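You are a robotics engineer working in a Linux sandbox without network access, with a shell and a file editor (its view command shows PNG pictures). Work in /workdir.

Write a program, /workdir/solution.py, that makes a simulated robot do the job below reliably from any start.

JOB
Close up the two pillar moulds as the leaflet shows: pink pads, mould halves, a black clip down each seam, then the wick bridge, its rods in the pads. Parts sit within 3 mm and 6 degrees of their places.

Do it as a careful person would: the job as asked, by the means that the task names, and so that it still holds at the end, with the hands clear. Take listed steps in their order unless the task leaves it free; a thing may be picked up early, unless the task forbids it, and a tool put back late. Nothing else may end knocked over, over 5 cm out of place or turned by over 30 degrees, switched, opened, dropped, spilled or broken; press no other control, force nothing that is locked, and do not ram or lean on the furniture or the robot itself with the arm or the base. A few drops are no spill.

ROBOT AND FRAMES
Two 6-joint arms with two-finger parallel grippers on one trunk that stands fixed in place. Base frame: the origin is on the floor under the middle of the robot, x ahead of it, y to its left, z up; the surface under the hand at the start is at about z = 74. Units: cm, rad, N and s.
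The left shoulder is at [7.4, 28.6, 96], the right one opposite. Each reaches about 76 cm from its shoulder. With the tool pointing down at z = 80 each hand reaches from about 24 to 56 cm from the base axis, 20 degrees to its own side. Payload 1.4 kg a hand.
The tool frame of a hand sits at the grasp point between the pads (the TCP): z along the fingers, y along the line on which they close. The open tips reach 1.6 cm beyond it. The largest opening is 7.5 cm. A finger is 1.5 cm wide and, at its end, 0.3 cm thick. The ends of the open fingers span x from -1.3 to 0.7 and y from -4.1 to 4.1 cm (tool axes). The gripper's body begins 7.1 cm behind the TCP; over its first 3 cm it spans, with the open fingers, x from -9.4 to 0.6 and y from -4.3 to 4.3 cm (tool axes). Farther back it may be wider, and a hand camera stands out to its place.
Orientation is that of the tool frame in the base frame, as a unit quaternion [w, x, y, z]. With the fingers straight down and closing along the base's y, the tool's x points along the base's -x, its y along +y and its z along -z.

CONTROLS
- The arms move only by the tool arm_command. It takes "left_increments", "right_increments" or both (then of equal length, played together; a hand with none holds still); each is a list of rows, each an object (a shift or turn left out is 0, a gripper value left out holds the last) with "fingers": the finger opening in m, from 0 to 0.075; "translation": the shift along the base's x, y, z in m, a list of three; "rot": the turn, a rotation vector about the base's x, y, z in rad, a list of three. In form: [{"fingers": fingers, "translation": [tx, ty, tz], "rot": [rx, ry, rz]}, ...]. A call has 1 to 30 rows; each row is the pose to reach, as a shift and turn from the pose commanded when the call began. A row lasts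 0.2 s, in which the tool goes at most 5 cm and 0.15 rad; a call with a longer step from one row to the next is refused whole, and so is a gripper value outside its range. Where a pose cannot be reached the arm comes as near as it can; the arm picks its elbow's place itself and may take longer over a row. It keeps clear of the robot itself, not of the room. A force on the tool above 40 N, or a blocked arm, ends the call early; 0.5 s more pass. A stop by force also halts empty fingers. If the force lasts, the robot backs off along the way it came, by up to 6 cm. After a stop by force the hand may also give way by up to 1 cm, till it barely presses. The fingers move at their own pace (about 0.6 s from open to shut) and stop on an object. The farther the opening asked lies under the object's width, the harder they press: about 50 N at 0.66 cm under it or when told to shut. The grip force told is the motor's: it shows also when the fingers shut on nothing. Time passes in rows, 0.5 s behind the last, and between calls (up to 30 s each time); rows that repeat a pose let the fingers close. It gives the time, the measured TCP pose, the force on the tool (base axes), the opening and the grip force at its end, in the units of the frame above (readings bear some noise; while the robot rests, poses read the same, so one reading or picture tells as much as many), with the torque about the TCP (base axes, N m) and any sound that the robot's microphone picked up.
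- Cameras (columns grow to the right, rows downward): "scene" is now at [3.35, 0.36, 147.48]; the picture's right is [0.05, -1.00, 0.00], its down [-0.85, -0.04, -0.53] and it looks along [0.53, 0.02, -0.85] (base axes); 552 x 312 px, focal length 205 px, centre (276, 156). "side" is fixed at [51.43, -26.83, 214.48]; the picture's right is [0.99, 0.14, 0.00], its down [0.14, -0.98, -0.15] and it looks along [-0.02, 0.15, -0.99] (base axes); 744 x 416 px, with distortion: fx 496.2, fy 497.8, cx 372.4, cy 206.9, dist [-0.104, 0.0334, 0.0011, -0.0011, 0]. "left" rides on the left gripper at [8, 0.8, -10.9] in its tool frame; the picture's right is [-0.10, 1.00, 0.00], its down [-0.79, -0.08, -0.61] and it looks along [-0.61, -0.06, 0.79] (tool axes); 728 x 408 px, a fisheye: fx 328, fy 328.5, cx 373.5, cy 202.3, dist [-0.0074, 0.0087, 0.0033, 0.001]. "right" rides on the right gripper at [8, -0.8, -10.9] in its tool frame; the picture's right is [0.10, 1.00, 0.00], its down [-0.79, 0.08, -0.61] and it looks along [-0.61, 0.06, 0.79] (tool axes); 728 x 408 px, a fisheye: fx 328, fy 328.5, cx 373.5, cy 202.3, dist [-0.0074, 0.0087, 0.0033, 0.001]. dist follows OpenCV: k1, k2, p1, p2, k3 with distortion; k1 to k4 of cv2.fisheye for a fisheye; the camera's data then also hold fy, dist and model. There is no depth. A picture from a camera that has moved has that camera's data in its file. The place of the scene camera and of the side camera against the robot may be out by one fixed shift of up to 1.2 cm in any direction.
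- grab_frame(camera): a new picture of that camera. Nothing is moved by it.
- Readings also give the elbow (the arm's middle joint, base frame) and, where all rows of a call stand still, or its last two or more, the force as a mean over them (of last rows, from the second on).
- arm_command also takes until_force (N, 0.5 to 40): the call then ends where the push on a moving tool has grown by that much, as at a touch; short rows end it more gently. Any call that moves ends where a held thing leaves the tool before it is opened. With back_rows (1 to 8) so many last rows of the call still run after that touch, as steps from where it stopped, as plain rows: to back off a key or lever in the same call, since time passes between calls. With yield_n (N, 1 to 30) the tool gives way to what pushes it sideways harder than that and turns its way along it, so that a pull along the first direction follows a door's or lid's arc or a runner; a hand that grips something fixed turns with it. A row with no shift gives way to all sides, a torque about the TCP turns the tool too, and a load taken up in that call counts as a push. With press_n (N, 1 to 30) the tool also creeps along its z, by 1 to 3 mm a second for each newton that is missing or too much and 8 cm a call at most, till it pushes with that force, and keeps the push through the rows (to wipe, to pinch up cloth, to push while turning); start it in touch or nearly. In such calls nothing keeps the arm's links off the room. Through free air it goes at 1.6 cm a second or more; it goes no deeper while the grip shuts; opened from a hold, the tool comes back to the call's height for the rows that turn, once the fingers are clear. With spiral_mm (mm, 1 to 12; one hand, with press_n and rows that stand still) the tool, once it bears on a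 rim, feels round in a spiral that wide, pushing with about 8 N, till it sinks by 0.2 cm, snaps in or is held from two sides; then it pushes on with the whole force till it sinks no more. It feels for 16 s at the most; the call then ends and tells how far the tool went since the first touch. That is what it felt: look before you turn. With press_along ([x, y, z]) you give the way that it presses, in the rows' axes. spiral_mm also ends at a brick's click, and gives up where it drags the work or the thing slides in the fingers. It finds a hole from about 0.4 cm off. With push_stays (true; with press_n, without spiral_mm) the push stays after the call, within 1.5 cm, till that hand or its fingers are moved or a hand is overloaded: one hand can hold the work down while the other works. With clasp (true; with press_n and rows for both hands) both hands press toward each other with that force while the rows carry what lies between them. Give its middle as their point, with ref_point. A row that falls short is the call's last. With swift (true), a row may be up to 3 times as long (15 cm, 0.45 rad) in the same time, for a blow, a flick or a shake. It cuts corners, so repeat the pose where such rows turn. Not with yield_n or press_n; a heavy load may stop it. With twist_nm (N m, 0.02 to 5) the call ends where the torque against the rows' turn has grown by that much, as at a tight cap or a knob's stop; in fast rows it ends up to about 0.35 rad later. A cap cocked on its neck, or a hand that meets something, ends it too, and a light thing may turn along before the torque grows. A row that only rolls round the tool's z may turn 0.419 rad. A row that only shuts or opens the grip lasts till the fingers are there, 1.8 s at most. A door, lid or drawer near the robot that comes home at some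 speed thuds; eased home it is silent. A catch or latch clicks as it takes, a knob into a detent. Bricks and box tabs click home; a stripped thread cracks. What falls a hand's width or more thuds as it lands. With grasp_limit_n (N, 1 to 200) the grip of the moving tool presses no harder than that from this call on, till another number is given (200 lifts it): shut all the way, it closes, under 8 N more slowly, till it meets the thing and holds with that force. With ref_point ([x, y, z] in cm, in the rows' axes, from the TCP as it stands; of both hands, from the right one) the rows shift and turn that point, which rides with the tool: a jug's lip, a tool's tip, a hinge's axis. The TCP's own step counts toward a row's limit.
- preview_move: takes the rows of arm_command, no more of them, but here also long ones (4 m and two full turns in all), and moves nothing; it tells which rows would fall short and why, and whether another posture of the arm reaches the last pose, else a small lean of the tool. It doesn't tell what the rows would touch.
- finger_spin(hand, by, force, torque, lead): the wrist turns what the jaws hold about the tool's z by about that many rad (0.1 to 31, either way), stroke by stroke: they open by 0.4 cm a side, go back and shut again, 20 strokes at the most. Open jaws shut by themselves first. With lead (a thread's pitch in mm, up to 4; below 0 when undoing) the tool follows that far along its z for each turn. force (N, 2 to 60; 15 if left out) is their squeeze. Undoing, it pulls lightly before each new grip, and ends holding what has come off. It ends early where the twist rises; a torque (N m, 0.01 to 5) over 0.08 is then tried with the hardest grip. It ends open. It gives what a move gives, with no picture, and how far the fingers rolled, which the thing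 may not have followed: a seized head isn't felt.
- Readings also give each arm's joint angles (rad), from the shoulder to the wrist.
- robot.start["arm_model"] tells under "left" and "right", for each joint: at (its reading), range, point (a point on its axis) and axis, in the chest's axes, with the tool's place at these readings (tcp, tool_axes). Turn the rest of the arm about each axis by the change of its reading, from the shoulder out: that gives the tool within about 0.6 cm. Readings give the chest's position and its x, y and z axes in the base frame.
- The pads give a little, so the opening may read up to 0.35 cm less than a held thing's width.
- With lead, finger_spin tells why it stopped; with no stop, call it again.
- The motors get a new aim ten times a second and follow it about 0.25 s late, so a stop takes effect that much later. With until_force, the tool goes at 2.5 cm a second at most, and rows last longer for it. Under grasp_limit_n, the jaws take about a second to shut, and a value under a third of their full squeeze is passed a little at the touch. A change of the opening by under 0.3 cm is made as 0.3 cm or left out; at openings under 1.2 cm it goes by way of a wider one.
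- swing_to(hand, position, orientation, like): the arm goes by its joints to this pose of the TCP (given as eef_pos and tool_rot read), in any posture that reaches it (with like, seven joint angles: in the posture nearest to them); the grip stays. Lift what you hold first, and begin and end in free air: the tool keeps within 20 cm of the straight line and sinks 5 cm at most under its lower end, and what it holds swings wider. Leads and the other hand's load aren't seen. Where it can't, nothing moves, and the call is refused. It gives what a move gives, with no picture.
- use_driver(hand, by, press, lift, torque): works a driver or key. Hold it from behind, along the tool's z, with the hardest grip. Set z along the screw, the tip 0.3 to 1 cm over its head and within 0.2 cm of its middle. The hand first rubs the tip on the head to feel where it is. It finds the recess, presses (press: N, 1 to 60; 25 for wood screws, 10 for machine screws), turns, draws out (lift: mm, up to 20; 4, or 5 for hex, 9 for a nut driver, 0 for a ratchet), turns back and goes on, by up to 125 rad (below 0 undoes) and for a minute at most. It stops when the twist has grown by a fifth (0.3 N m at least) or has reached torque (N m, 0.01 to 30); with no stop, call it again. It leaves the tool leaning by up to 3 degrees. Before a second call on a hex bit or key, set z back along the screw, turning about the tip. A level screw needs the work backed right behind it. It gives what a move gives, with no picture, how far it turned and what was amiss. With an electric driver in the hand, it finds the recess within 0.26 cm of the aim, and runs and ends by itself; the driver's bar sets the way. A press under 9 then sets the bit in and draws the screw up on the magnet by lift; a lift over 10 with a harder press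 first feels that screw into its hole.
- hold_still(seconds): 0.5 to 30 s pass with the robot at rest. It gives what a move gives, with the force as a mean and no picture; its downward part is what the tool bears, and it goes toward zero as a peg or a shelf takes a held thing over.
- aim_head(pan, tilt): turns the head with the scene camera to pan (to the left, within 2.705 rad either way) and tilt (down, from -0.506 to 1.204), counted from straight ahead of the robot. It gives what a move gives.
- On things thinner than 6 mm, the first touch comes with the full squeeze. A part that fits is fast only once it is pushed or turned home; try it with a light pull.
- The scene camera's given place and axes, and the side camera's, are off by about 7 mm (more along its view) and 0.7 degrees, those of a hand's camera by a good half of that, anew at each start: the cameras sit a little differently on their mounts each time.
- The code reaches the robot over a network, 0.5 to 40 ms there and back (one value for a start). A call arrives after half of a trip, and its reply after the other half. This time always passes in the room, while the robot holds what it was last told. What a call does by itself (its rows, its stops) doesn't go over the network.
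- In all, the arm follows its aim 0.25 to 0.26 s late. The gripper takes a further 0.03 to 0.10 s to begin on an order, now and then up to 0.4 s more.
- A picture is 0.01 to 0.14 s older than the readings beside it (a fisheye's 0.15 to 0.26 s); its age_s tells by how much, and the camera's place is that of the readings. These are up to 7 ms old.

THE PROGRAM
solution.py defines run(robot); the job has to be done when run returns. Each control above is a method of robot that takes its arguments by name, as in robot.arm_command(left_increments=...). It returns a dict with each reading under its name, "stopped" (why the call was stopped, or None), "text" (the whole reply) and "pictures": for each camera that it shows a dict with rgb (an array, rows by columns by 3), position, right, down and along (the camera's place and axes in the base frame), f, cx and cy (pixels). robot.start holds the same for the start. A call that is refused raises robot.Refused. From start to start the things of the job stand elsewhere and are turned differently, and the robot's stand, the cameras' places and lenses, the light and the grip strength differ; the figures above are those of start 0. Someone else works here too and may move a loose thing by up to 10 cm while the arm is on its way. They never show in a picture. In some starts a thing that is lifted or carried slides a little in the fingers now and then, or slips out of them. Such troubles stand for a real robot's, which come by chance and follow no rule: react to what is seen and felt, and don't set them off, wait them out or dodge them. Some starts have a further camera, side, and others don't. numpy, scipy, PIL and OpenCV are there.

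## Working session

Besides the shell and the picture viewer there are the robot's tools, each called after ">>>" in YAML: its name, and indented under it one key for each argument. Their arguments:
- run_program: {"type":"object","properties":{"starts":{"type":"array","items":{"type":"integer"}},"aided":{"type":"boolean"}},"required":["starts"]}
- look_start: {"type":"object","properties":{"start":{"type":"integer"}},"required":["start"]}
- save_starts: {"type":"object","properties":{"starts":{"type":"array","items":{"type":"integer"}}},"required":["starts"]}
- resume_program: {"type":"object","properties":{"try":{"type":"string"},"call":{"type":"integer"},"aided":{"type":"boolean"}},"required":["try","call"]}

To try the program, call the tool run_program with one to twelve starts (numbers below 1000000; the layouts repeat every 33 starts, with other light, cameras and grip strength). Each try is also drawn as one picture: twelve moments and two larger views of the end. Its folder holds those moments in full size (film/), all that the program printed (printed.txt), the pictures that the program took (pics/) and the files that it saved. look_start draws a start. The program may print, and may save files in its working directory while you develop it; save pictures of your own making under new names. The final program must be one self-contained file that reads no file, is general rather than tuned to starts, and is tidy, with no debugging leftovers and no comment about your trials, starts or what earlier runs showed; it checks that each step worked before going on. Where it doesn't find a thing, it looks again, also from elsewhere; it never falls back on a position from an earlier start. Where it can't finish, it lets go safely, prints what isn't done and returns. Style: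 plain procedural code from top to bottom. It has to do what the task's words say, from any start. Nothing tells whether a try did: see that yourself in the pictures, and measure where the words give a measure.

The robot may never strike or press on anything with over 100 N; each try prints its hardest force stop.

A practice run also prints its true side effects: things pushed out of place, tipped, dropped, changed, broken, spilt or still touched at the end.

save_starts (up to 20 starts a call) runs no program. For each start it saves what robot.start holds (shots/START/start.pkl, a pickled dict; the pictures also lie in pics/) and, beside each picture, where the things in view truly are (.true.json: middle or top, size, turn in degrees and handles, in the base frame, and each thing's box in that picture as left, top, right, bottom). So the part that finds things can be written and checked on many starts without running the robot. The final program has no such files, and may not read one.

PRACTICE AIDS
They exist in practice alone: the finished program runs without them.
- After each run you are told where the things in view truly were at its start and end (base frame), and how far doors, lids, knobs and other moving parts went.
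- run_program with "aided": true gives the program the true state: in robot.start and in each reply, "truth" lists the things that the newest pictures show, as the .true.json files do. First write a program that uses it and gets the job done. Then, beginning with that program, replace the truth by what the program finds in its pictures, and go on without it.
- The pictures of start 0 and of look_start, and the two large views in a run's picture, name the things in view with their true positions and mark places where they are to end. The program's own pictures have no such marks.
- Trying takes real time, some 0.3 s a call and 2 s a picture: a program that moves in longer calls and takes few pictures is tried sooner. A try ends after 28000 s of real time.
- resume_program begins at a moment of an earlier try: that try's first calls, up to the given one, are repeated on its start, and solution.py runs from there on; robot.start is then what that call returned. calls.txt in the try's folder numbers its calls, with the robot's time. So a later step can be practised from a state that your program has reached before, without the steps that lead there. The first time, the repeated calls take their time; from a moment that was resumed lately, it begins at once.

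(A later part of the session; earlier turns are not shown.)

```bash
cd /workdir/dev; cat src/6_track* src/7_motion*
```

```text
# ---------------------------------------------------------------- keeping track from picture to picture

UNREST, SEAT_PLAY = spread(0.02, 0.002, 0.01, 0.2), spread(0.07, 0.03, 0.7, 1.2)
STEADY_ERROR, POSTURE_ERROR = spread(1.0, 1.0, 3.0, 3.0), spread(0.6, 0.6, 1.6, 1.6)


def allow_for_motion(eye, joints):
    """A camera's error has a steady part, and a part that changes as the joints move."""
    kept = np.exp(-np.linalg.norm(joints - eye["joints"]) / 1.2 - 0.02)
    own, steady = rows_of([eye]), rows_of([eye["steady"]])
    mix = np.eye(len(WORLD["cov"]))
    mix[own, own], mix[own, steady] = kept, 1 - kept
    WORLD["cov"] = mix @ WORLD["cov"] @ mix.T
    loosen(eye, (1 - kept ** 2) * eye["unsteady"])
    eye["T"] = nudged(eye["T"], (1 - kept) * step_between(eye["T"], eye["steady"]["T"]))
    eye["joints"] = joints


def fit_all(view, shown, expected):
    """Fit the edges of the shown bodies together. Returns the covariance that results."""
    for reaches in ((12, 8, 5), (4, 3, 2)):
        marks = visible_marks(view, shown)
        cov = fine_fit(view, marks, WORLD["bodies"], expected, WORLD["cov"], reaches)
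    grade(view, marks, shown)
    return cov


def doubtful(body):
    return body["seen"] >= 12 and body["agrees"] < 0.5


def forget(thing):
    """Count a thing as lost. If a part is lost at the same spot again, it may be lying down."""
    middle = middle_of(thing)
    relocate(thing, place(thing), np.eye(6))
    thing.update(state="lost", seat=None, kind="unread clip" if thing["kind"] == "clip" else thing["kind"])
    thing["fell"] |= any(kind == thing["kind"] and np.linalg.norm(spot - middle) < 4 for kind, spot in WORLD["refuted"])
    WORLD["refuted"].append((thing["kind"], middle))


def plainly_gone(view, thing):
    near = view["eye"] is WORLD["eyes"]["scene"] or pixels_per_cm(view, middle_of(thing)) > 8
    return thing["agrees"] < 0.35 and near and share_in_view(view, thing) > 0.5


def find_nearby(view, thing):
    """Try to fit a loose thing that is not quite where it was thought to be. Tells whether that worked."""
    T, seen, agreed, kept = thing["T"], thing["seen"], thing["agrees"], WORLD["cov"].copy()
    flat = abs(on_support(thing["kind"], T)[2, 3] - T[2, 3]) < 0.2
    lever = T[:3, 3] - middle_of(thing)
    leeway = spread(0.6, 0.02, 0.1, 8, lever) if flat else spread(0.4, 0.4, 7, 4, lever)
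    loosen(thing, leeway)
    rough_fit(view, visible_marks(view, [thing]), thing)
    try_pose(view, thing, thing["T"], leeway / 4)
    TRACE("nearby", thing["kind"], thing["number"], thing["state"], seen, round(agreed, 2), thing["seen"], round(thing["agrees"], 2), np.round(apart(T, thing["T"]), 2))
    if thing["seen"] > max(15, 0.6 * seen) and thing["agrees"] > max(0.65, agreed + 0.2):
        return True
    WORLD["cov"] = kept
    thing.update(T=T, seen=seen, agrees=agreed)
    return False


def follow_slide(view, thing, slides):
    """See whether a held or just seated thing matches the picture clearly better when slid down this far."""
    T, grades = thing["T"], {name: thing[name] for name in ("seen", "agrees", "creases")}
    matches = [(match_of(thing) + 0.1, T, grades)]
    for slide in slides if grades["agrees"] < 0.92 else ():
        score, slid = try_pose(view, thing, pose(-slide * frame_of(thing)[2, :3]) @ thing["first rest"], 6 * thing["play"])
        if thing["seen"] >= max(15, 0.7 * grades["seen"]):
            matches.append((score, slid, {name: thing[name] for name in grades}))
    score, slid, grades = max(matches, key=lambda match: match[0])
    thing.update(T=slid, **grades)
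    if slid is not T:
        TRACE("slid", thing["kind"], round(matches[0][0] - 0.1, 2), round(score, 2), thing["seen"], (step_between(thing["rest"], slid) * np.repeat([10, 1 / DEG], 3)).round(1))
        thing["rest"] = slid


def track(view):
    """Bring all poses in line with a picture, and forget loose things that are plainly not where they were."""
    eye, expected = view["eye"], [body["T"] for body in WORLD["bodies"]]
    in_hand = [body for body in solids() if rides_on(body, eye)][-1:]
    shown = [body for body in solids() if body["kind"] != "fingers" and body["state"] != "held"] + in_hand
    shown += [thing for thing in things("held") if thing["offered"] and not rides_on(thing, eye)]
    marks = visible_marks(view, shown)
    for body in [eye] + in_hand:
        rough_fit(view, marks, body)
    cov = fit_all(view, shown, expected)
    misfits = [body for body in shown if doubtful(body) and body["state"] != "fixed"]
    if misfits:
        sound = [body for body in shown if not any(body is misfit for misfit in misfits)]
        fit_all(view, sound, expected)
        for thing in (thing for thing in misfits if thing["state"] == "loose"):
            if find_nearby(view, thing):
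                sound.append(thing)
            elif plainly_gone(view, thing):
                TRACE("forget", thing["kind"], thing["number"])
                forget(thing)
            expected[thing["number"]] = thing["T"]
        cov = fit_all(view, sound, expected)
    WORLD["cov"] = cov
    for thing in things("held"):
        if rides_on(thing, eye):
            follow_slide(view, thing, (0, 0.3, 0.6, 0.9))


def probe_light(view, points):
    """The brightness at those rows of points that the picture shows; nothing if they look too close together."""
    pixels = project(view, points)
    across, along = pixels[0, -1] - pixels[0, 0], pixels[-1, 0] - pixels[0, 0]
    rows = unhidden(view, points.reshape(-1, 3), 0.15).reshape(len(points), -1).all(1)
    if rows.sum() < 4 or abs(np.linalg.det([across, along])) < 6 * np.linalg.norm([across, along], axis=1).max():
        return None
    return np.log(sample(view["linear"], pixels[rows]).sum(2) + 0.003) / 2


def read_clip(view, clip):
    """Weigh which side of a clip has the slot, a black stripe down its middle, and which of its ends is closed."""
    side = np.array([[[-0.97, y, z] for y in (-0.68, -0.15, 0.15, 0.68)] for z in np.linspace(1.5, 3.7, 7)])
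    end = np.array([[[x, y, CLIP_HEIGHT] for y in np.linspace(-0.6, 0.6, 5)] for x in np.linspace(-0.6, 0.6, 5)])
    quarters, T, votes = [pose(turn=Z * turn * np.pi / 2) for turn in range(4)], place(clip), np.zeros(6)
    steep = abs(unit(camera_of(view)[:3, 3] - middle_of(clip)) @ T[:3, 2]) > 0.87
    for number, quarter in enumerate(quarters):
        light = probe_light(view, apply(T @ quarter, side))
        if light is not None:
            stripe = np.median(light[:, [0, 3]].min(1) - light[:, 1:3].min(1))
            votes[number] = 2 * (stripe > 0.5) - (np.median(np.ptp(light[:, 1:3], axis=1)) + abs(stripe) < 0.25 and not steep)
    for number, flip in ((4, np.eye(4)), (5, upended("clip"))) if clip["fell"] else ():
        light = probe_light(view, apply(T @ flip, end))
        if light is not None:
            votes[number] = 1 * (np.ptp(light) > 0.7) - (np.ptp(light) < 0.4)
    TRACE("stripe", clip["number"], votes, clip["slot"])
    slot = clip["slot"] = np.clip(clip["slot"] + votes, -1, 3)
    second, first = np.argsort(slot[:4])[-2:]
    if slot[first] > slot[second] and (slot[4] != slot[5] or not clip["fell"]):
        turn = quarters[first] @ (upended("clip") if slot[4] > slot[5] else np.eye(4))
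        clip.update(kind="clip", T=clip["T"] @ turn, slot=np.array([slot[first], -1, -1, -1, -1, 0]))
    else:
        clip["kind"] = "unread clip"


def square_up(view, clip):
    """A clip looks much the same in other turns about its length; keep the one that matches best."""
    T = clip["T"]
    matches = [(match_of(clip) + 0.05, T)]
    matches += [try_pose(view, clip, T @ pose(turn=Z * turn * DEG), spread(0.2, 0.02, 0.1, 8)) for turn in (-30, 30, 45)]
    clip["T"] = max(matches, key=lambda match: match[0])[1]
    grade(view, visible_marks(view, [clip]), [clip])
    if apart(T, clip["T"])[1] > 15 * DEG:
        TRACE("squared", clip["number"], [round(match[0], 2) for match in matches])
        loosen(clip, spread(0.1, 0, 0, 4))
        clip.update(kind="unread clip", slot=np.zeros(6))


def check_still_seated(thing):
    """Forget a seated part when two pictures that show the base well, and should show the part, do not."""
    if thing["seen"] > 12 * min(shape_of(thing)["radius"], 6) and WORLD["base"]["agrees"] > 0.6:
        thing["strikes"] += 1
    if thing["seen"] > 12 and thing["agrees"] > 0.25:
        thing["strikes"] = 0
    if thing["strikes"] > 1:
        TRACE("unseated", thing["seat"])
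        thing.update(fell=True, strikes=0)
        forget(thing)


def reconsider(view, thing):
    """Look for a loose thing that matches only so-so as if it were lost, and take a clearly better pose for it."""
    T, grades = thing["T"], {name: thing[name] for name in ("seen", "agrees", "creases")}
    thing["state"] = "lost"
    score, other = best_match(view, thing, expected_colours(view))
    thing["state"] = "loose"
    match = try_pose(view, thing, other, spread(0.1, 0.03, 0.1, 1))[0]
    distance, angle = apart(T, other)
    TRACE("reconsider", thing["kind"], thing["number"], grades["seen"], round(match_of(grades), 2), thing["seen"], round(match, 2), round(score, 2), round(distance, 1), round(angle / DEG))
    if score > CLEAR_MATCH and match > match_of(grades) + 0.1 and distance < 15:
        relocate(thing, other, spread(1.5, 0.03, 0.1, 8))
    else:
        thing.update(T=T, **grades)


def given_pose(picture):
    return pose_from_axes(*(picture[name] for name in ("position", "right", "down", "along")))


def take_in(camera, picture, joints):
    """Learn what a picture tells."""
    eye = WORLD["eyes"][camera]
    eye["reading"] = given_pose(picture) @ inverse(eye["mount"])
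    allow_for_motion(eye, joints)
    for thing in things("loose"):
        loosen(thing, UNREST)
    for thing in things("held", "seated", "stored"):
        relocate(thing, frame_of(thing) @ thing["rest"], thing["play"], thing["parent"])
    view = make_view(picture, eye)
    track(view)
    if search(view):
        track(view)
    for clip in things("loose"):
        if clip["kind"].endswith("clip") and clip["seen"] > 25:
            if clip["agrees"] < 0.88 and abs(clip["T"][2, 2]) > 0.9:
                square_up(view, clip)
            if clip["agrees"] > 0.7:
                read_clip(view, clip)
    for thing in things("loose") if camera in SIDE else ():
        if thing["kind"].startswith(("pad", "half", "bridge")) and thing["seen"] > 40 and thing["agrees"] < 0.88:
            reconsider(view, thing)
    for thing in things("seated"):
        check_still_seated(thing)
    return view


def look(camera):
    picture = WORLD["robot"].grab_frame(camera=camera)["pictures"][camera]
    return take_in(camera, picture, WORLD["joints"][camera])
# ---------------------------------------------------------------- moving the arms

PINCH = np.array([0.2, 0.0, 1.0])     # the middle of the fingers' hold, in tool axes
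CARRY_LEVEL = TABLE + 13.5
PARKED = {hand: np.array([0.8 * side, -0.25, 1.9, 1.2, 0, 0]) for hand, side in SIDE.items()}
LEANS = np.array(sorted(np.arange(-30, 70, 0.25), key=abs)) * DEG
WIND_UP = np.array([0.012, -0.018, -0.016, 0.032, 0.028, 0.018])
# The outermost points of a shut gripper, the four of the fingertips first, each with its share of the opening.
GRIPPER_CORNERS = np.array([[x, side * y, z, side * share] for x, y, z, share in (
    (0.7, 0.2, 1.6, 0.5), (-0.3, 0.2, 1.6, 0.5), (-10.0, 4.7, -5.7, 0.15), (1.0, 4.7, -6.6, 0.2),
    (8.7, 2.2, -9.8, 0), (10.2, 2.2, -11.7, 0)) for side in (-1, 1)])


class Setback(Exception):
    """A step did not work; the part is to be looked for and tried again."""


def note(reply):
    """Keep the readings of a reply."""
    for hand, arm in WORLD["arms"].items():
        turn = Rotation.from_quat(np.roll(reply[hand + "_tool_rot"], -1)).as_rotvec()
        arm["eye"]["reading"] = pose(reply[hand + "_eef_pos"], turn)
        arm["fingers"]["opening"] = max(reply[hand + "_gripper_width"], 0)
        arm["force"] = np.array(reply[hand + "_wrist_force"])
        WORLD["joints"][hand] = np.array(reply[hand + "_joint angles"])
    WORLD["joints"]["scene"] = np.array(reply["head pan, tilt"])


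def finger_pose(hand):
    return place(WORLD["arms"][hand]["fingers"])


def held_by(hand):
    return next((thing for thing in things("held") if thing["parent"] is WORLD["arms"][hand]["fingers"]), None)


def as_read(hand, poses):
    """What the arm reads when its fingers truly have these poses."""
    arm = WORLD["arms"][hand]
    return poses @ inverse(arm["eye"]["T"] @ arm["fingers"]["T"])


def play(hand, commands, opening=None):
    """Command these poses, one a row."""
    arm = WORLD["arms"][hand]
    for first in range(0, len(commands), 22):
        chunk = commands[first:first + 22]
        steps = [step_between(arm["command"], T) for T in chunk]
        grip = {} if opening is None else {"fingers": float(opening) / 100}
        rows = [{"translation": (step[:3] / 100).tolist(), "rot": step[3:].tolist(), **grip} for step in steps]
        reply = WORLD["robot"].arm_command(**{hand + "_increments": rows})
        note(reply)
        arm["command"] = arm["eye"]["reading"] if reply["stopped"] else chunk[-1]
        if reply["stopped"]:
            raise Setback(reply["stopped"])


def rows_along(hand, nodes, speed=4.0):
    """Rows that lead from the present command through these commands, beginning and ending gently."""
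    nodes = [WORLD["arms"][hand]["command"]] + list(nodes)
    steps = np.array([step_between(a, b) for a, b in zip(nodes, nodes[1:])])
    lengths = np.maximum(np.linalg.norm(steps[:, :3], axis=1) / speed, np.linalg.norm(steps[:, 3:], axis=1) / 0.135)
    ends = np.r_[0, np.cumsum(lengths + 1e-6)]
    count = int(np.ceil(ends[-1])) + 2
    pace = np.minimum(np.minimum(np.arange(count), np.arange(count)[::-1]) + 1, 3)
    marks = np.interp(np.cumsum(pace) / pace.sum() * ends[-1], ends, np.arange(len(nodes))) - 1e-9
    return [nudged(nodes[int(mark)], steps[int(mark)] * (mark % 1)) for mark in marks]


def command_for(hand, goal):
    """The command that should take the fingers to a pose close by, the arm trailing it as it does now."""
    return nudged(WORLD["arms"][hand]["command"], step_between(finger_pose(hand), goal))


def glide(hand, goal, speed=1.0):
    rows = rows_along(hand, [command_for(hand, goal)], speed)
    play(hand, rows + rows[-1:])


def lagging(hand):
    distance, angle = apart(WORLD["arms"][hand]["command"], WORLD["arms"][hand]["eye"]["reading"])
    return distance > 1.8 or angle > 4 * DEG


def ease_off(hand):
    """Stop pushing, and stay put. If the arm still lags then, the robot has given up a command by itself."""
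    arm = WORLD["arms"][hand]
    play(hand, rows_along(hand, [arm["eye"]["reading"]], 1.0))
    if lagging(hand):
        TRACE("resync", apart(arm["command"], arm["eye"]["reading"]))
        arm["command"] = arm["eye"]["reading"]


def steer(hand, goal):
    """Come down on a pose close by, every joint arriving from the same side each time, so that its slack repeats."""
    joints = solve_arm(hand, command_for(hand, within_reach(hand, goal)))[0]
    way = [tool_pose(hand, np.clip(joints + share * WIND_UP, JOINT_LOW, JOINT_HIGH)) for share in (1, 0.6, 0.3, 0.1, 0, 0)]
    play(hand, rows_along(hand, way[:1], 2.0) + way)
    lag = step_between(way[-1], WORLD["arms"][hand]["eye"]["reading"])[:3]
    if lag[2] > 1.5 or np.linalg.norm(lag) > 2.5:
        ease_off(hand)
        raise Setback("the hand meets something")


def set_fingers(hand, opening):
    play(hand, [WORLD["arms"][hand]["command"]] * 3, opening)


def corners_along(axis, poses, openings):
    """One coordinate of the gripper's corners, for each pose of the fingers."""
    rows = poses[..., axis, :]
    return rows[..., :3] @ GRIPPER_CORNERS[:, :3].T + rows[..., 3:] + (rows[..., 1] * openings)[..., None] * GRIPPER_CORNERS[:, 3]


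def lowest_point(hand, T):
    """The height of the lowest point of the gripper and its load, with the fingers at this pose."""
    thing, lowest = held_by(hand), corners_along(2, T, 7.5).min()
    return min(lowest, underside(thing["kind"], T @ thing["T"])) if thing else lowest


def within_reach(hand, T):
    """This pose of the fingers, leaned about the foot of their load no more than the arm needs."""
    thing = held_by(hand)
    pivot = apply(T, thing["T"][:3, 3] if thing else PINCH)
    axis = unit(np.cross(apply(T, -WRIST_TO_TCP) - SHOULDER[hand], Z))
    leaned = np.tile(pose(pivot), (len(LEANS), 1, 1))
    leaned[:, :3, :3] = Rotation.from_rotvec(np.outer(LEANS, axis)).as_matrix()
    leaned = leaned @ pose(-pivot) @ T
    return leaned[np.minimum(solve_arm(hand, as_read(hand, leaned))[1], 0).argmax()]


def upward(T):
    """The way up from a pose. Close to the robot's stand it slants away from that."""
    return unit(Z + X * np.clip((STAND_FRONT + 5 - T[0, 3]) / 4, 0, 0.7))


def way_out(thing, T):
    """The direction in which open fingers at this pose leave a part: along a mould's wall, else up in their own plane."""
    if thing["kind"].startswith("half"):
        return place(thing)[:3, 2]
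    return unit(upward(T) - upward(T) @ T[:3, 1] * T[:3, 1] - abs(T[2, 1]) * 3 * T[:3, 2])


def way_up(hand, T):
    """Poses of the fingers from T straight up to where all is clear of the things on the table."""
    way, lift = [within_reach(hand, T)], 0
    while lowest_point(hand, way[-1]) < CARRY_LEVEL and lift < 25:
        lift += min(1.5, CARRY_LEVEL + 0.2 - lowest_point(hand, way[-1]))
        way.append(within_reach(hand, raised(T, lift)))
    return way


def travel(hand, goal, opening=None):
    """Take the fingers up, across and down to a pose."""
    up, down = way_up(hand, finger_pose(hand)), way_up(hand, goal)[::-1]
    ends = np.clip(solve_arm(hand, as_read(hand, np.array([up[-1], down[0]])))[0], JOINT_LOW, JOINT_HIGH)
    error = inverse(as_read(hand, np.eye(4)))
    across = [way_up(hand, tool_pose(hand, joints) @ error)[-1] for joints in np.linspace(*ends, 14)[1:-1]]
    rows = rows_along(hand, as_read(hand, np.array(up[1:] + across + down)))
    play(hand, rows + rows[-1:], opening)
    if lagging(hand):
        TRACE("lagging", apart(WORLD["arms"][hand]["command"], WORLD["arms"][hand]["eye"]["reading"]))
        ease_off(hand)


def park(hand):
    """Take an arm out of the other's way and out of the head's view."""
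    goal = tool_pose(hand, PARKED[hand])
    if apart(WORLD["arms"][hand]["eye"]["reading"], goal)[0] > 4:
        travel(hand, goal @ inverse(as_read(hand, np.eye(4))))
```

```bash
cd /workdir/dev; cat src/1_geo* src/2_shapes* src/3_bodies*
```

```text
"""Close up the two pillar moulds: pads, rear halves, front halves, seam clips, wick bridge.

Every part has a shape model. The edges of these models are fitted to each picture, and one
Kalman filter keeps the poses of all parts together with the error of each hand's readings.
A part is gripped so that the arm can both pick it up and seat it, and is steered into its
seat by the hand's camera. Units are cm and rad; a pose is a 4 x 4 matrix.
"""
import functools

import cv2
import numpy as np
from scipy.linalg import block_diag
from scipy.spatial.transform import Rotation

TABLE, STAND_FRONT = 74.0, 16.7
X, Y, Z = np.eye(3)
DEG = np.pi / 180


# ---------------------------------------------------------------- poses

def pose(position=(0, 0, 0), turn=(0, 0, 0)):
    """The pose with this position and rotation vector."""
    T = np.eye(4)
    T[:3, :3] = cv2.Rodrigues(np.array(turn, float))[0]
    T[:3, 3] = position
    return T


def pose_from_axes(position, x, y, z):
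    """The pose with this position and, as nearly as can be, these axes."""
    left, _, right = np.linalg.svd(np.column_stack([x, y, z]))
    T = pose(position)
    T[:3, :3] = left @ right
    return T


def inverse(T):
    return np.linalg.inv(T)


def apply(T, points):
    return np.asarray(points, float) @ T[:3, :3].T + T[:3, 3]


def nudged(T, step):
    """T shifted by step[:3] and turned about its own origin by step[3:]."""
    moved = pose(turn=step[3:]) @ T
    moved[:3, 3] = T[:3, 3] + step[:3]
    return moved


def step_between(start, end):
    """The step that nudges start onto end."""
    turn = Rotation.from_matrix(end[:3, :3] @ start[:3, :3].T).as_rotvec()
    return np.r_[end[:3, 3] - start[:3, 3], turn]


def apart(start, end):
    """Distance and angle between two poses."""
    step = step_between(start, end)
    return np.linalg.norm(step[:3]), np.linalg.norm(step[3:])


def turned_about(T, pivot, turn):
    return pose(pivot, turn) @ pose(-np.asarray(pivot)) @ T


def raised(T, height):
    return pose(Z * height) @ T


def unit(vectors):
    return vectors / (np.linalg.norm(vectors, axis=-1, keepdims=True) + 1e-12)


# ---------------------------------------------------------------- arm kinematics

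SIDE = {"left": 1, "right": -1}
SHOULDER = {hand: np.array([6.0, 30.0 * side, 96.0]) for hand, side in SIDE.items()}
SHOULDER_OUT, UPPER_ARM, WRIST_LINK = 2.0, 26.4, 7.4
FOREARM, FOREARM_BEND = np.hypot(24.5, 6.0), np.arctan2(6.0, 24.5)
WRIST_TO_TCP = np.array([4.4, 0.0, 16.63])
JOINT_LOW = np.array([-2.0, -1.536, 0.035, -1.536, -1.536, -2.059])
JOINT_HIGH = np.array([2.0, 2.059, 3.054, 1.43, 1.536, 2.059])


def tool_pose(hand, joints):
    """The tool's pose for heading, shoulder, elbow, wrist pitch, wrist yaw and roll."""
    heading, shoulder, elbow, pitch, yaw, roll = joints
    slopes = np.array([shoulder, shoulder + elbow - FOREARM_BEND, shoulder + elbow + pitch])
    links = np.array([UPPER_ARM, FOREARM, WRIST_LINK])
    wrist = pose([SHOULDER_OUT + links @ np.sin(slopes), 0, links @ np.cos(slopes)], Y * slopes[2])
    return (pose(SHOULDER[hand], Z * heading) @ wrist @ pose(turn=X * yaw) @ pose(turn=Z * roll)
            @ pose(WRIST_TO_TCP))


def solve_arm(hand, poses):
    """Joints for one tool pose or many, and the room left to the arm's limits (below 0: out of reach)."""
    R = poses[..., :3, :3]
    wrist = poses[..., :3, 3] - R @ WRIST_TO_TCP - SHOULDER[hand]
    heading = np.arctan2(wrist[..., 1], wrist[..., 0])
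    cos, sin = np.cos(heading)[..., None], np.sin(heading)[..., None]
    outward = cos * R[..., 0, :] + sin * R[..., 1, :]
    across = cos * R[..., 1, :] - sin * R[..., 0, :]
    slope = np.arctan2(outward[..., 2], R[..., 2, 2]) % (2 * np.pi)
    out = np.hypot(wrist[..., 0], wrist[..., 1]) - SHOULDER_OUT - WRIST_LINK * np.sin(slope)
    up = wrist[..., 2] - WRIST_LINK * np.cos(slope)
    span = np.hypot(out, up)
    bend = np.arccos(np.clip((span ** 2 - UPPER_ARM ** 2 - FOREARM ** 2) / (2 * UPPER_ARM * FOREARM), -1, 1))
    shoulder = np.arctan2(out, up) - np.arctan2(FOREARM * np.sin(bend), UPPER_ARM + FOREARM * np.cos(bend))
    elbow = bend + FOREARM_BEND
    joints = np.stack([heading, shoulder, elbow, slope - shoulder - elbow,
                       -np.arcsin(np.clip(across[..., 2], -1, 1)),
                       np.arctan2(across[..., 0], across[..., 1])], -1)
    room = np.minimum(joints - JOINT_LOW, JOINT_HIGH - joints).min(-1) - 0.025
    return joints, np.minimum(room, (UPPER_ARM + FOREARM - 0.25 - span) / 20)


# ---------------------------------------------------------------- shapes of the parts

TEAL, ORANGE, PINK, WOOD, DARK, UNMODELLED, BACKGROUND = range(7)
PLATE_TOP, LEDGE, RIM_TOP = 1.0, 1.6, 2.4
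PAD_HEIGHT, HALF_HEIGHT, CLIP_HEIGHT, CLIP_CAP, ROD_LENGTH = 2.5, 9.0, 4.4, 0.4, 9.0
WALL, FLANGE_END, CLIP_OUT = 0.3, 4.7, 4.8
SOCKET_X = {6: -6.8, 4: 6.8}     # the moulds go by their number of sides
APOTHEM = {6: 2.2, 4: 2.0}
MOULD_COLOUR = {6: TEAL, 4: ORANGE}
BLOCK_TOP, BRIDGE_IN_BLOCK = 4.0, 0.6
# Sections of a finger from its root to its tip: z, back x, front x, thickness.
FINGER = np.array([[-7.1, -7.0, 0.9, 2.35], [-5.28, -5.7, 0.88, 2.15], [-1.2, -2.6, 0.65, 0.72],
                   [0.0, -1.6, 0.72, 0.46], [1.6, -0.25, 0.69, 0.16]])


def half_ring(sides, apothem, gap=0.0):
    """Corners of the y > gap half of a regular polygon, from +x round to -x."""
    angles = np.arange(sides // 2 + 1) * 2 * np.pi / sides
    corners = apothem / np.cos(np.pi / sides) * np.c_[np.cos(angles), np.sin(angles)]
    corners[0] += (corners[1] - corners[0]) * gap / corners[1, 1]
    corners[-1] = corners[0] * [-1, 1]
    return corners


def swept(rails, ends=True):
    """Quads between neighbouring rails, each rail being a flat line and its height."""
    grid = np.array([np.c_[line, np.full(len(line), z)] for line, z in rails])
    quads = [[a[i], a[i + 1], b[i + 1], b[i]]
             for a, b in zip(grid, np.roll(grid, -1, 0)) for i in range(grid.shape[1] - 1)]
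    return np.array(quads + ([grid[:, 0], grid[::-1, -1]] if ends else []))


def wall(outer, inner, bottom, top, ends=True):
    return swept([(outer, bottom), (outer, top), (inner, top), (inner, bottom)], ends)


def box(x0, x1, y0, y1, z0, z1):
    return wall([[x1, y0], [x1, y1]], [[x0, y0], [x0, y1]], z0, z1)


def with_twin(quads):
    return np.r_[quads, quads * [-1, -1, 1]]


def face_normals(quads):
    return unit(np.cross(quads[:, 2] - quads[:, 0], quads[:, 3] - quads[:, 1]))


def edge_marks(quads, colours):
    """Points along the sharp edges of a shape, with the direction and number of each one's edge."""
    normals, edges, marks = face_normals(quads), {}, [np.zeros((0, 7))]
    for face in np.flatnonzero(colours != UNMODELLED):
        corners = [tuple(corner) for corner in np.round(quads[face], 3)]
        for ends in zip(corners, corners[1:] + corners[:1]):
            edges.setdefault(tuple(sorted(ends)), []).append(face)
    for number, (ends, faces) in enumerate(edges.items()):
        start, end = np.array(ends)
        length = np.linalg.norm(end - start)
        if length > 0.35 and (len(faces) == 1 or normals[faces[0]] @ normals[faces[1]] < 0.9):
            count, along = max(1, int((length - 0.2) / 0.25)), (end - start) / length
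            offsets = 0.1 + (length - 0.2) * (np.arange(count) + 0.5) / count
            marks.append(np.c_[start + offsets[:, None] * along, np.tile(np.r_[along, number], (count, 1))])
    return np.concatenate(marks)


def surface_points(quads, spacing):
    """Points spread over the faces of a shape, for keeping clear of it."""
    points = []
    for a, b, c, d in quads:
        u = np.linspace(0, 1, 2 + int(np.linalg.norm(b - a) / spacing))[:, None, None]
        v = np.linspace(0, 1, 2 + int(np.linalg.norm(d - a) / spacing))[None, :, None]
        points.append(((a + (b - a) * u) * (1 - v) + (d + (c - d) * u) * v).reshape(-1, 3))
    points = np.concatenate(points)
    return points[np.unique(np.round(points / 0.25), axis=0, return_index=True)[1]]


def make_shape(*pieces):
    """A shape from pairs of quads and their colour."""
    quads = np.concatenate([piece for piece, _ in pieces])
    colours = np.concatenate([np.full(len(piece), colour) for piece, colour in pieces])
    corners = np.unique(np.round(quads.reshape(-1, 3), 3), axis=0)
    low, high = corners.min(0), corners.max(0)
    return {"quads": quads, "colours": colours, "normals": face_normals(quads), "corners": corners,
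            "marks": edge_marks(quads, colours), "middle": (low + high) / 2, "half size": (high - low) / 2,
            "radius": np.linalg.norm(corners - (low + high) / 2, axis=1).max()}


def base_shape():
    pieces = [(box(-13.5, 13.5, -5.5, 5.5, 0, PLATE_TOP), DARK)]
    for sides, inner in APOTHEM.items():
        ledge = wall(half_ring(sides, inner + 0.98), half_ring(sides, inner + 0.05), PLATE_TOP, LEDGE, False)
        rim = wall(half_ring(sides, inner + 0.97, 0.41), half_ring(sides, inner + 0.4, 0.41), LEDGE, RIM_TOP)
        pieces += [(with_twin(ledge) + X * SOCKET_X[sides], DARK),
                   (with_twin(rim) + X * SOCKET_X[sides], MOULD_COLOUR[sides])]
    return make_shape(*pieces)


def pad_shape(sides):
    size = APOTHEM[sides] - 0.05
    section = [(size, 0), (size, PAD_HEIGHT - 0.2), (size - 0.15, PAD_HEIGHT), (0.63, PAD_HEIGHT), (0.02, 0)]
    return make_shape((with_twin(swept([(half_ring(sides, r), z) for r, z in section], False)), PINK))


def half_shape(sides):
    bead = np.array([[FLANGE_END, 0.48], [FLANGE_END - 0.39, 0.48], [FLANGE_END - 0.4, WALL - 0.02]])
    seam = bead * [1, 0]
    outer = np.r_[bead, half_ring(sides, APOTHEM[sides] + WALL - 0.02, WALL - 0.02), bead[::-1] * [-1, 1]]
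    inner = np.r_[seam, half_ring(sides, APOTHEM[sides]), seam[::-1] * [-1, 1]]
    return make_shape((wall(outer, inner, 0, HALF_HEIGHT), MOULD_COLOUR[sides]))


def clip_shape():
    """A channel that is open towards -x and closed at the top."""
    outer = [[-1, -0.94], [1, -0.94], [1, 0.94], [-1, 0.94]]
    inner = [[-1, -0.4], [0, -0.4], [0, 0.4], [-1, 0.4]]
    cap = box(-1, 0, -0.4, 0.4, CLIP_HEIGHT - CLIP_CAP, CLIP_HEIGHT)
    return make_shape((wall(outer, inner, 0, CLIP_HEIGHT), DARK), (cap, DARK))


def bridge_pieces(lift):
    bar = box(-12.4, 12.4, -0.79, 0.79, ROD_LENGTH, ROD_LENGTH + 1.3)
    rods = with_twin(box(6.65, 6.95, -0.15, 0.15, 0, ROD_LENGTH))
    return (bar + Z * lift, WOOD), (rods + Z * lift, UNMODELLED)


@functools.lru_cache(maxsize=None)
def gripper_shape(opening):
    rails = [([[back, 0], [front, 0], [front, thick], [back, thick], [back, 0]], z)
             for z, back, front, thick in FINGER]
    sides = swept(rails, False)[:-4] + Y * opening / 2
    root, blade = sides[:4], np.r_[sides[4:], sides[None, -4:, 3]]
    reach = opening / 2 + 2.6
    return make_shape((blade, DARK), (blade[:, ::-1] * [1, -1, 1], DARK),
                      (root, UNMODELLED), (root[:, ::-1] * [1, -1, 1], UNMODELLED),
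                      (box(-9.4, 1.0, -reach, reach, -8.0, -6.6), UNMODELLED),
                      (box(-9.4, 0.8, -4.7, 4.7, -20.0, -7.5), UNMODELLED))


BLOCK = (box(-8.8, 8.8, -2.8, 2.8, 0, BLOCK_TOP), WOOD)
SHAPES = {"base": base_shape(), "pad6": pad_shape(6), "pad4": pad_shape(4),
          "half6": half_shape(6), "half4": half_shape(4), "clip": clip_shape(),
          "unread clip": make_shape((box(-0.97, 0.97, -0.97, 0.97, 0, CLIP_HEIGHT), DARK)),
          "bridge": make_shape(*bridge_pieces(0)), "block": make_shape(BLOCK),
          "loaded block": make_shape(BLOCK, *bridge_pieces(BRIDGE_IN_BLOCK)),
          "robot stand": make_shape((box(-8, STAND_FRONT, -45, 45, 81, 85.3), UNMODELLED))}
CLOUDS = {kind: surface_points(shape["quads"], 3.0) + X if kind == "robot stand" else surface_points(shape["quads"], 0.9)
          for kind, shape in SHAPES.items()}
# The ways a thing can rest, upright first, each with the turn in degrees after which it looks the same.
STANCES = {kind: [(pose(turn=X * roll * DEG) @ pose(turn=Z * spin * DEG), period) for roll, spin, period in ways]
           for kinds, ways in {
               ("base",): [(0, 0, 360)],
               ("block", "loaded block"): [(0, 0, 180)],
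               ("pad6",): [(0, 0, 60), (180, 0, 60), (90, 0, 360)],
               ("pad4",): [(0, 0, 90), (180, 0, 90), (90, 45, 360)],
               ("half6",): [(0, 0, 360), (90, 0, 180), (-90, 0, 180)],
               ("half4",): [(0, 0, 360), (90, 0, 180), (-90, 30.3, 360)],
               ("clip", "unread clip"): [(0, 0, 90), (90, 0, 180)],
               ("bridge",): [(0, 0, 180), (86, 0, 360)]}.items() for kind in kinds}
# ---------------------------------------------------------------- what is known of the world
# A body is a thing, a camera mount or a pair of fingers. Its pose "T" counts from its parent,
# or from its "reading" if it has none. WORLD["cov"] is the joint covariance of all these poses.

WORLD = {}


def spread(across, height, tilt, turn, lever=(0, 0, 0)):
    """Covariance of a pose from its deviations in cm and degrees; the lever leads from its pivot to its origin."""
    swing = np.eye(6)
    swing[:3, 3:] = np.cross(lever, np.eye(3))
    root = swing * [across, across, height, tilt * DEG, tilt * DEG, turn * DEG]
    return root @ root.T


def add_body(kind, T, cov, parent=None, **notes):
    body = {"kind": kind, "number": len(WORLD["bodies"]), "T": T, "parent": parent, "reading": np.eye(4),
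            "state": "fixed", "seat": None, "seen": 0, "agrees": 0.0, "strikes": 0,
            "begun": False, "set aside": False, "fell": False, "offered": False, "detour": False, **notes}
    WORLD["bodies"].append(body)
    WORLD["cov"] = block_diag(WORLD["cov"], cov)
    return body


def rows_of(bodies):
    return np.concatenate([6 * body["number"] + np.arange(6) for body in bodies])


def cov_of(bodies):
    return WORLD["cov"][np.ix_(rows_of(bodies), rows_of(bodies))]


def loosen(body, cov):
    """Allow for the body having moved a little."""
    WORLD["cov"][np.ix_(rows_of([body]), rows_of([body]))] += cov


def relocate(body, world_pose, cov, parent=None):
    """Forget where the body was and begin anew from this pose."""
    body["T"] = world_pose if parent is None else inverse(place(parent)) @ world_pose
    body["parent"] = parent
    WORLD["cov"][rows_of([body])] = 0
    WORLD["cov"][:, rows_of([body])] = 0
    loosen(body, cov)


def attach(thing, world_pose, play, parent, state):
    """Let a thing ride on a parent. In each picture it is then looked for anew, within this play."""
    relocate(thing, world_pose, play, parent)
    thing.update({"state": state, "rest": thing["T"], "first rest": thing["T"], "play": play})


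def in_block():
    return place(WORLD["block"]) @ pose(Z * BRIDGE_IN_BLOCK)


def store(bridge):
    attach(bridge, in_block(), spread(0.1, 0.03, 1.5, 1), WORLD["block"], "stored")


def set_loose(thing, world_pose, cov):
    relocate(thing, world_pose, cov)
    thing.update({"state": "loose", "seat": None, "detour": False})


def frame_of(body):
    return body["reading"] if body["parent"] is None else place(body["parent"])


def place(body):
    return frame_of(body) @ body["T"]


def rides_on(body, carrier):
    return body is carrier or (body["parent"] is not None and rides_on(body["parent"], carrier))


def shape_of(body):
    if body["kind"] == "fingers":
        return gripper_shape(round(body["opening"] * 25) / 25)
    return SHAPES.get(body["kind"])


def middle_of(body):
    return apply(place(body), shape_of(body)["middle"])


def solids():
    """The bodies that have a shape and a known place."""
    return [body for body in WORLD["bodies"]
            if shape_of(body) and not any(rides_on(body, lost) for lost in things("lost"))]


def things(*states):
    return [body for body in WORLD["bodies"] if body["state"] in states]


def upended(kind):
    """The turn that swaps the two ends of a clip or a mould half and leaves its open side as it is."""
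    return turned_about(np.eye(4), SHAPES[kind]["middle"], (X if kind == "clip" else Y) * np.pi)


def underside(kind, T):
    return apply(T, SHAPES[kind]["corners"])[:, 2].min()


def on_support(kind, T, level=TABLE):
    """T moved up or down till the thing rests on this level."""
    return raised(T, level - underside(kind, T))
```

```bash
cd /workdir/dev; cat src/5_search*; cat mfall.py; cat mall.sh
```

```text
# ---------------------------------------------------------------- searching a picture for things

GROUND = np.stack(np.meshgrid(np.arange(20.0, 100), np.arange(-80.0, 80), [TABLE], indexing="ij"), -1)[:, :, 0]
CLEAR_MATCH = 0.77


def table_region(view, covered):
    """Which points of GROUND the head's picture shows as table, the covered pixels counting as such."""
    bare = view["bare"] | cv2.dilate(np.uint8(covered), np.ones((5, 5)))
    pixels = project(view, GROUND)
    table = sample(cv2.medianBlur(bare, 5), pixels, cv2.INTER_NEAREST) * in_picture(view, pixels, 0)
    _, labels, stats, _ = cv2.connectedComponentsWithStats(cv2.morphologyEx(table, cv2.MORPH_OPEN, np.ones((5, 5))))
    return labels == 1 + np.argmax(np.r_[stats[1:, 4], 0])


def in_work_area(point):
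    return 13 < point[0] < 85 and abs(point[1]) < 75


def level_under(point):
    """The height of what a thing at this point would rest on: the base's plate, the block or the table."""
    for body in things("loose"):
        level = {"base": PLATE_TOP, "block": BLOCK_TOP}.get(body["kind"])
        if level and (abs(apply(inverse(place(body)), point)) < shape_of(body)["half size"])[:2].all():
            return TABLE + level
    return TABLE


def expected_colours(view):
    """For each pixel, the colour of the known body that it should show."""
    grid = np.stack(np.meshgrid(*(np.arange(1.5, count, 4) for count in view["size"])), -1)
    colour = cast(view, rays_of(view, grid).reshape(-1, 3))[1].reshape(grid.shape[:2])
    colour = np.where(in_picture(view, grid, 0), colour, UNMODELLED).astype(np.uint8)
    return cv2.erode(cv2.resize(colour, tuple(view["size"]), interpolation=cv2.INTER_NEAREST), np.ones((5, 5)))


def silhouette(view, shape, T, centre, scale):
    """A small picture of the shape's colour numbers round this pixel."""
    quads = apply(inverse(camera_of(view)) @ T, shape["quads"])
    shown = ((face_normals(quads) * quads[:, 0]).sum(1) < 0) & (shape["colours"] != UNMODELLED)
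    corners = np.round(((lens(view, quads[shown]) - centre) * scale + 32) * 16).astype(np.int32)
    canvas = np.full((65, 65), BACKGROUND, np.uint8)
    for quad, colour in zip(corners, shape["colours"][shown]):
        cv2.fillConvexPoly(canvas, quad, int(colour), shift=4)
    return canvas


def resting_at(view, kind, turned, pixel, level):
    """The pose in which a thing, so turned, rests on this level with its middle at this pixel."""
    T = on_support(kind, turned, level)
    middle = apply(T, SHAPES[kind]["middle"])
    return pose(on_level(view, pixel, middle[2]) - middle) @ T


def likely_poses(view, kind, evidence, patch, stances, level):
    """The poses whose silhouettes best cover a patch (left, top, width, height, area), with how well they do."""
    shape, centre = SHAPES[kind], patch[:2] + patch[2:4] / 2
    scale = 26 / shape["radius"] / pixels_per_cm(view, on_level(view, centre, level + shape["middle"][2]))
    half = (patch[2:4] * scale / 2).astype(int) + 38
    grid = centre + np.stack(np.meshgrid(*(np.arange(-count, count + 1) for count in half)), -1) / scale
    crops = {colour: sample(image, grid) * in_picture(view, grid, 0) for colour, image in evidence.items()}
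    poses = []
    for stance, period in stances:
        circle = []
        for yaw in np.arange(0, period, 7.5):
            turned = pose(turn=Z * yaw * DEG) @ stance
            canvas = silhouette(view, shape, resting_at(view, kind, turned, centre, level), centre, scale)
            cover = sum(cv2.matchTemplate(crop, (canvas == colour).astype(np.float32), cv2.TM_CCORR)
                        for colour, crop in crops.items())
            _, best, _, corner = cv2.minMaxLoc(cover)
            circle.append((best / scale / np.sqrt(patch[4] * (canvas != BACKGROUND).sum() + 1.0),
                           resting_at(view, kind, turned, grid[corner[1] + 32, corner[0] + 32], level)))
        poses += [entry for i, entry in enumerate(circle)
                  if entry[0] >= max(0.15, circle[i - 1][0], circle[(i + 1) % len(circle)][0])]
    return sorted(poses, key=lambda entry: -entry[0])[:2 + len(stances)]


def unhidden(view, points, slack):
    """Which of these points the picture should show, if what lies this close before them doesn't count."""
    points = apply(inverse(camera_of(view)), points)
    return in_picture(view, lens(view, points)) & (cast(view, unit(points))[0] > np.linalg.norm(points, axis=1) - slack)


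def share_in_view(view, thing):
    return unhidden(view, apply(place(thing), shape_of(thing)["corners"]), 2 * shape_of(thing)["radius"]).mean()


def share_on_table(view, body):
    """How much of a body's outline that should stand against the table does so."""
    marks = visible_marks(view, [body])
    outward = 1.0 * (marks["after"] == BACKGROUND) - (marks["before"] == BACKGROUND)
    pixels = project(view, mark_points(marks)) + 3.5 * outward[:, None] * marks["across"]
    return sample(view["bare"], pixels[None, outward != 0]).mean() if abs(outward).sum() > 11 else 0.6


def match_of(body):
    return body["agrees"] * body["seen"] / (body["seen"] + 3) + 0.15 * body["creases"]


def try_pose(view, body, T, cov):
    """Fit one body alone, beginning at this pose. Returns how well it then matches the picture, and its pose."""
    body["T"] = T
    for reaches in ((8, 5, 3), (3, 2)):
        marks = visible_marks(view, [rider for rider in WORLD["bodies"] if rides_on(rider, body)])
        fine_fit(view, marks, [body], [T], cov, reaches)
    grade(view, marks, [body])
    return match_of(body), body["T"]


def credit(view, body, score):
    """A match's score, less if it is half hidden, not on the table, or where a like thing proved not to be."""
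    middle, backdrop = middle_of(body), share_on_table(view, body)
    score *= min(1, share_in_view(view, body) + 0.4) * in_work_area(middle)
    score = score * backdrop + 0.25 if view["eye"] is WORLD["eyes"]["scene"] else score * min(1, backdrop + 0.65)
    refuted = sum(kind == body["kind"] and np.linalg.norm(spot - middle) < 2.5 for kind, spot in WORLD["refuted"])
    return score - 0.04 * min(refuted, 3), body["T"]


def holders_of(body):
    """The poses in which the block or the base would hold a part that has dropped into them."""
    seats = [place(WORLD["base"]) @ SEATS[name][1] for name in open_seats()[:1] if body["kind"].endswith(SEATS[name][0])]
    poses = [seat for seat in seats if body["fell"] and np.hypot(*(seat - place(body))[:2, 3]) < 3]
    return poses + [in_block()] * (body["kind"] == "bridge")


def best_match(view, body, expected):
    """The best score and pose for a lost body: where it last was, in a holder, or on a patch that nothing else explains."""
    kind = "loaded block" if body["kind"] == "block" and things("stored") else body["kind"]
    shape, last, evidence, starts = SHAPES[kind], body["T"], {}, [(0.5, body["T"])]
    stances = STANCES[kind][kind == "bridge":None if body["fell"] or kind == "bridge" else 1]
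    starts += [(0.8, T) for T in holders_of(body)]
    for colour in set(shape["colours"]) - {UNMODELLED}:
        fits = view["colours"][colour]
        evidence[colour] = fits * ((expected != colour) & (expected != UNMODELLED)) - 0.6 * (1 - fits) * (expected == BACKGROUND)
    patches = cv2.connectedComponentsWithStats((evidence[shape["colours"][0]] > 0.1).astype(np.uint8))[2][1:]
    for patch in patches[patches[:, 4] > 10]:
        spot = on_level(view, patch[:2] + patch[2:4] / 2, TABLE + min(shape["middle"][2], 3))
        radius, level = shape["radius"] * pixels_per_cm(view, spot), level_under(spot)
        sized = 0.1 < patch[4] / radius ** 2 < 8 and patch[2:4].max() > 0.7 * radius
        if sized and in_work_area(spot) and (body["fell"] or level == TABLE):
            starts += likely_poses(view, kind, evidence, patch, stances, level)
    body["state"], matches = "loose", []
    for cover, T in starts:
        fit, _ = try_pose(view, body, T, spread(0.5, 0.03, 0.1, 6))
        matches.append(credit(view, body, 0.65 * fit + 0.35 * min(cover, 1)))
    body.update(state="lost", T=last)
    return max(matches, key=lambda match: match[0])


def search(view):
    """Find as many of the lost things as this picture shows clearly."""
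    found, hopeless = [], set()
    while True:
        wanted = {body["kind"]: body for body in things("lost") if body["kind"] not in hopeless}
        if not wanted:
            return found
        first = next(iter(wanted))
        rivals = [body for kind, body in wanted.items() if kind == first or kind[:3] == first[:3] == "pad"]
        expected = expected_colours(view)
        (score, T), body = max(((best_match(view, body, expected), body) for body in rivals), key=lambda pair: pair[0][0])
        TRACE("search", body["kind"], round(score, 2), T[:3, 3].round(1))
        if score < CLEAR_MATCH:
            hopeless.add(first)
        else:
            set_loose(body, T, spread(1.5, 0.03, 0.1, 8))
            body["slot"] = np.zeros(6)
            if body["kind"] == "bridge" and apart(T, in_block())[0] < 1:
                store(body)
            found.append(body)
"""mfall.py kind roll spin layouts...: mock with one fallen part"""
import sys
A=sys.argv[1:]; __name__='x'
exec(open('/workdir/dev/mock.py').read())
A=[a for a in A if a!='-v']; kind,roll,spin=A[0],float(A[1]),float(A[2]); look0=look
def look(c):
    look0(c)
    for b in things('loose'):
        if b['T'][2,2]<.9: b['fell']=True
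ALL=dict(SEATS); res=[]
for S in map(int,A[3:]):
    L=list(layout(S)); rng=np.random.default_rng(S); SEATS.update(ALL)
    i=[k for k,_ in L].index(kind); name=next(n for n in SEATS if SEATS[n][0]==kind); B=[T for k,T in L if k=='base'][0]
    pts=np.concatenate([apply(T,CLOUDS[k]) for j,(k,T) in enumerate(L) if j!=i])
    for _ in range(500):
        p=L[i][1][:3,3]+(B[:3,3]-L[i][1][:3,3])*rng.uniform(0,.6)+rng.normal(0,3+_/30,3)
        T=on_support(kind,pose(p,Z*rng.uniform(0,6.3))@pose(turn=X*roll*DEG)@pose(turn=Z*spin*DEG)@pose(-SHAPES[kind]['middle']))
        if np.linalg.norm(apply(T,CLOUDS[kind])[:,None,:2]-pts[::3,:2],axis=2).min()>1.5 and p[0]>25: break
    L[i]=(kind,T); L=[L[i]]+L[:i]+L[i+1:]
    R=Robot(L); LOG.clear(); t=time.time(); set_up(R); survey(); th=next(b for b in things('loose') if b['fell']) if kind!='bridge' else WORLD['bodies'][-1]
    if kind=='bridge': set_loose(th,T,np.eye(6)); th['fell']=True
    th['begun']=True
    for n in SEATS:
        if n==name: break
        b=next(b for b in things('loose') if b['kind']==SEATS[n][0]); b['T']=B@SEATS[n][1]; settle(b,n)
    for b in WORLD['bodies']: b['set aside']=b is th
    with contextlib.redirect_stdout(sys.stdout if VERB else io.StringIO()):
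        for _ in range(16):
            if name in open_seats() and not any('!!' in l for l in LOG): attempt(name,work_on,name)
    print(kind,roll,S,' '.join(LOG[:12]).replace('no grip reaches it','NG'),'ok' if name not in open_seats() else 'FAIL',R.warn or '',f'cpu{time.time()-t:.0f}',flush=True)
cd /workdir; export OMP_NUM_THREADS=1
python dev/mock.py $(seq 0 16) > /tmp/m0.txt 2>&1 &
python dev/mock.py $(seq 17 32) > /tmp/m1.txt 2>&1; wait; cat /tmp/m0.txt /tmp/m1.txt | sed 's/no grip reaches it/NG/g' | cut -c1-330
```

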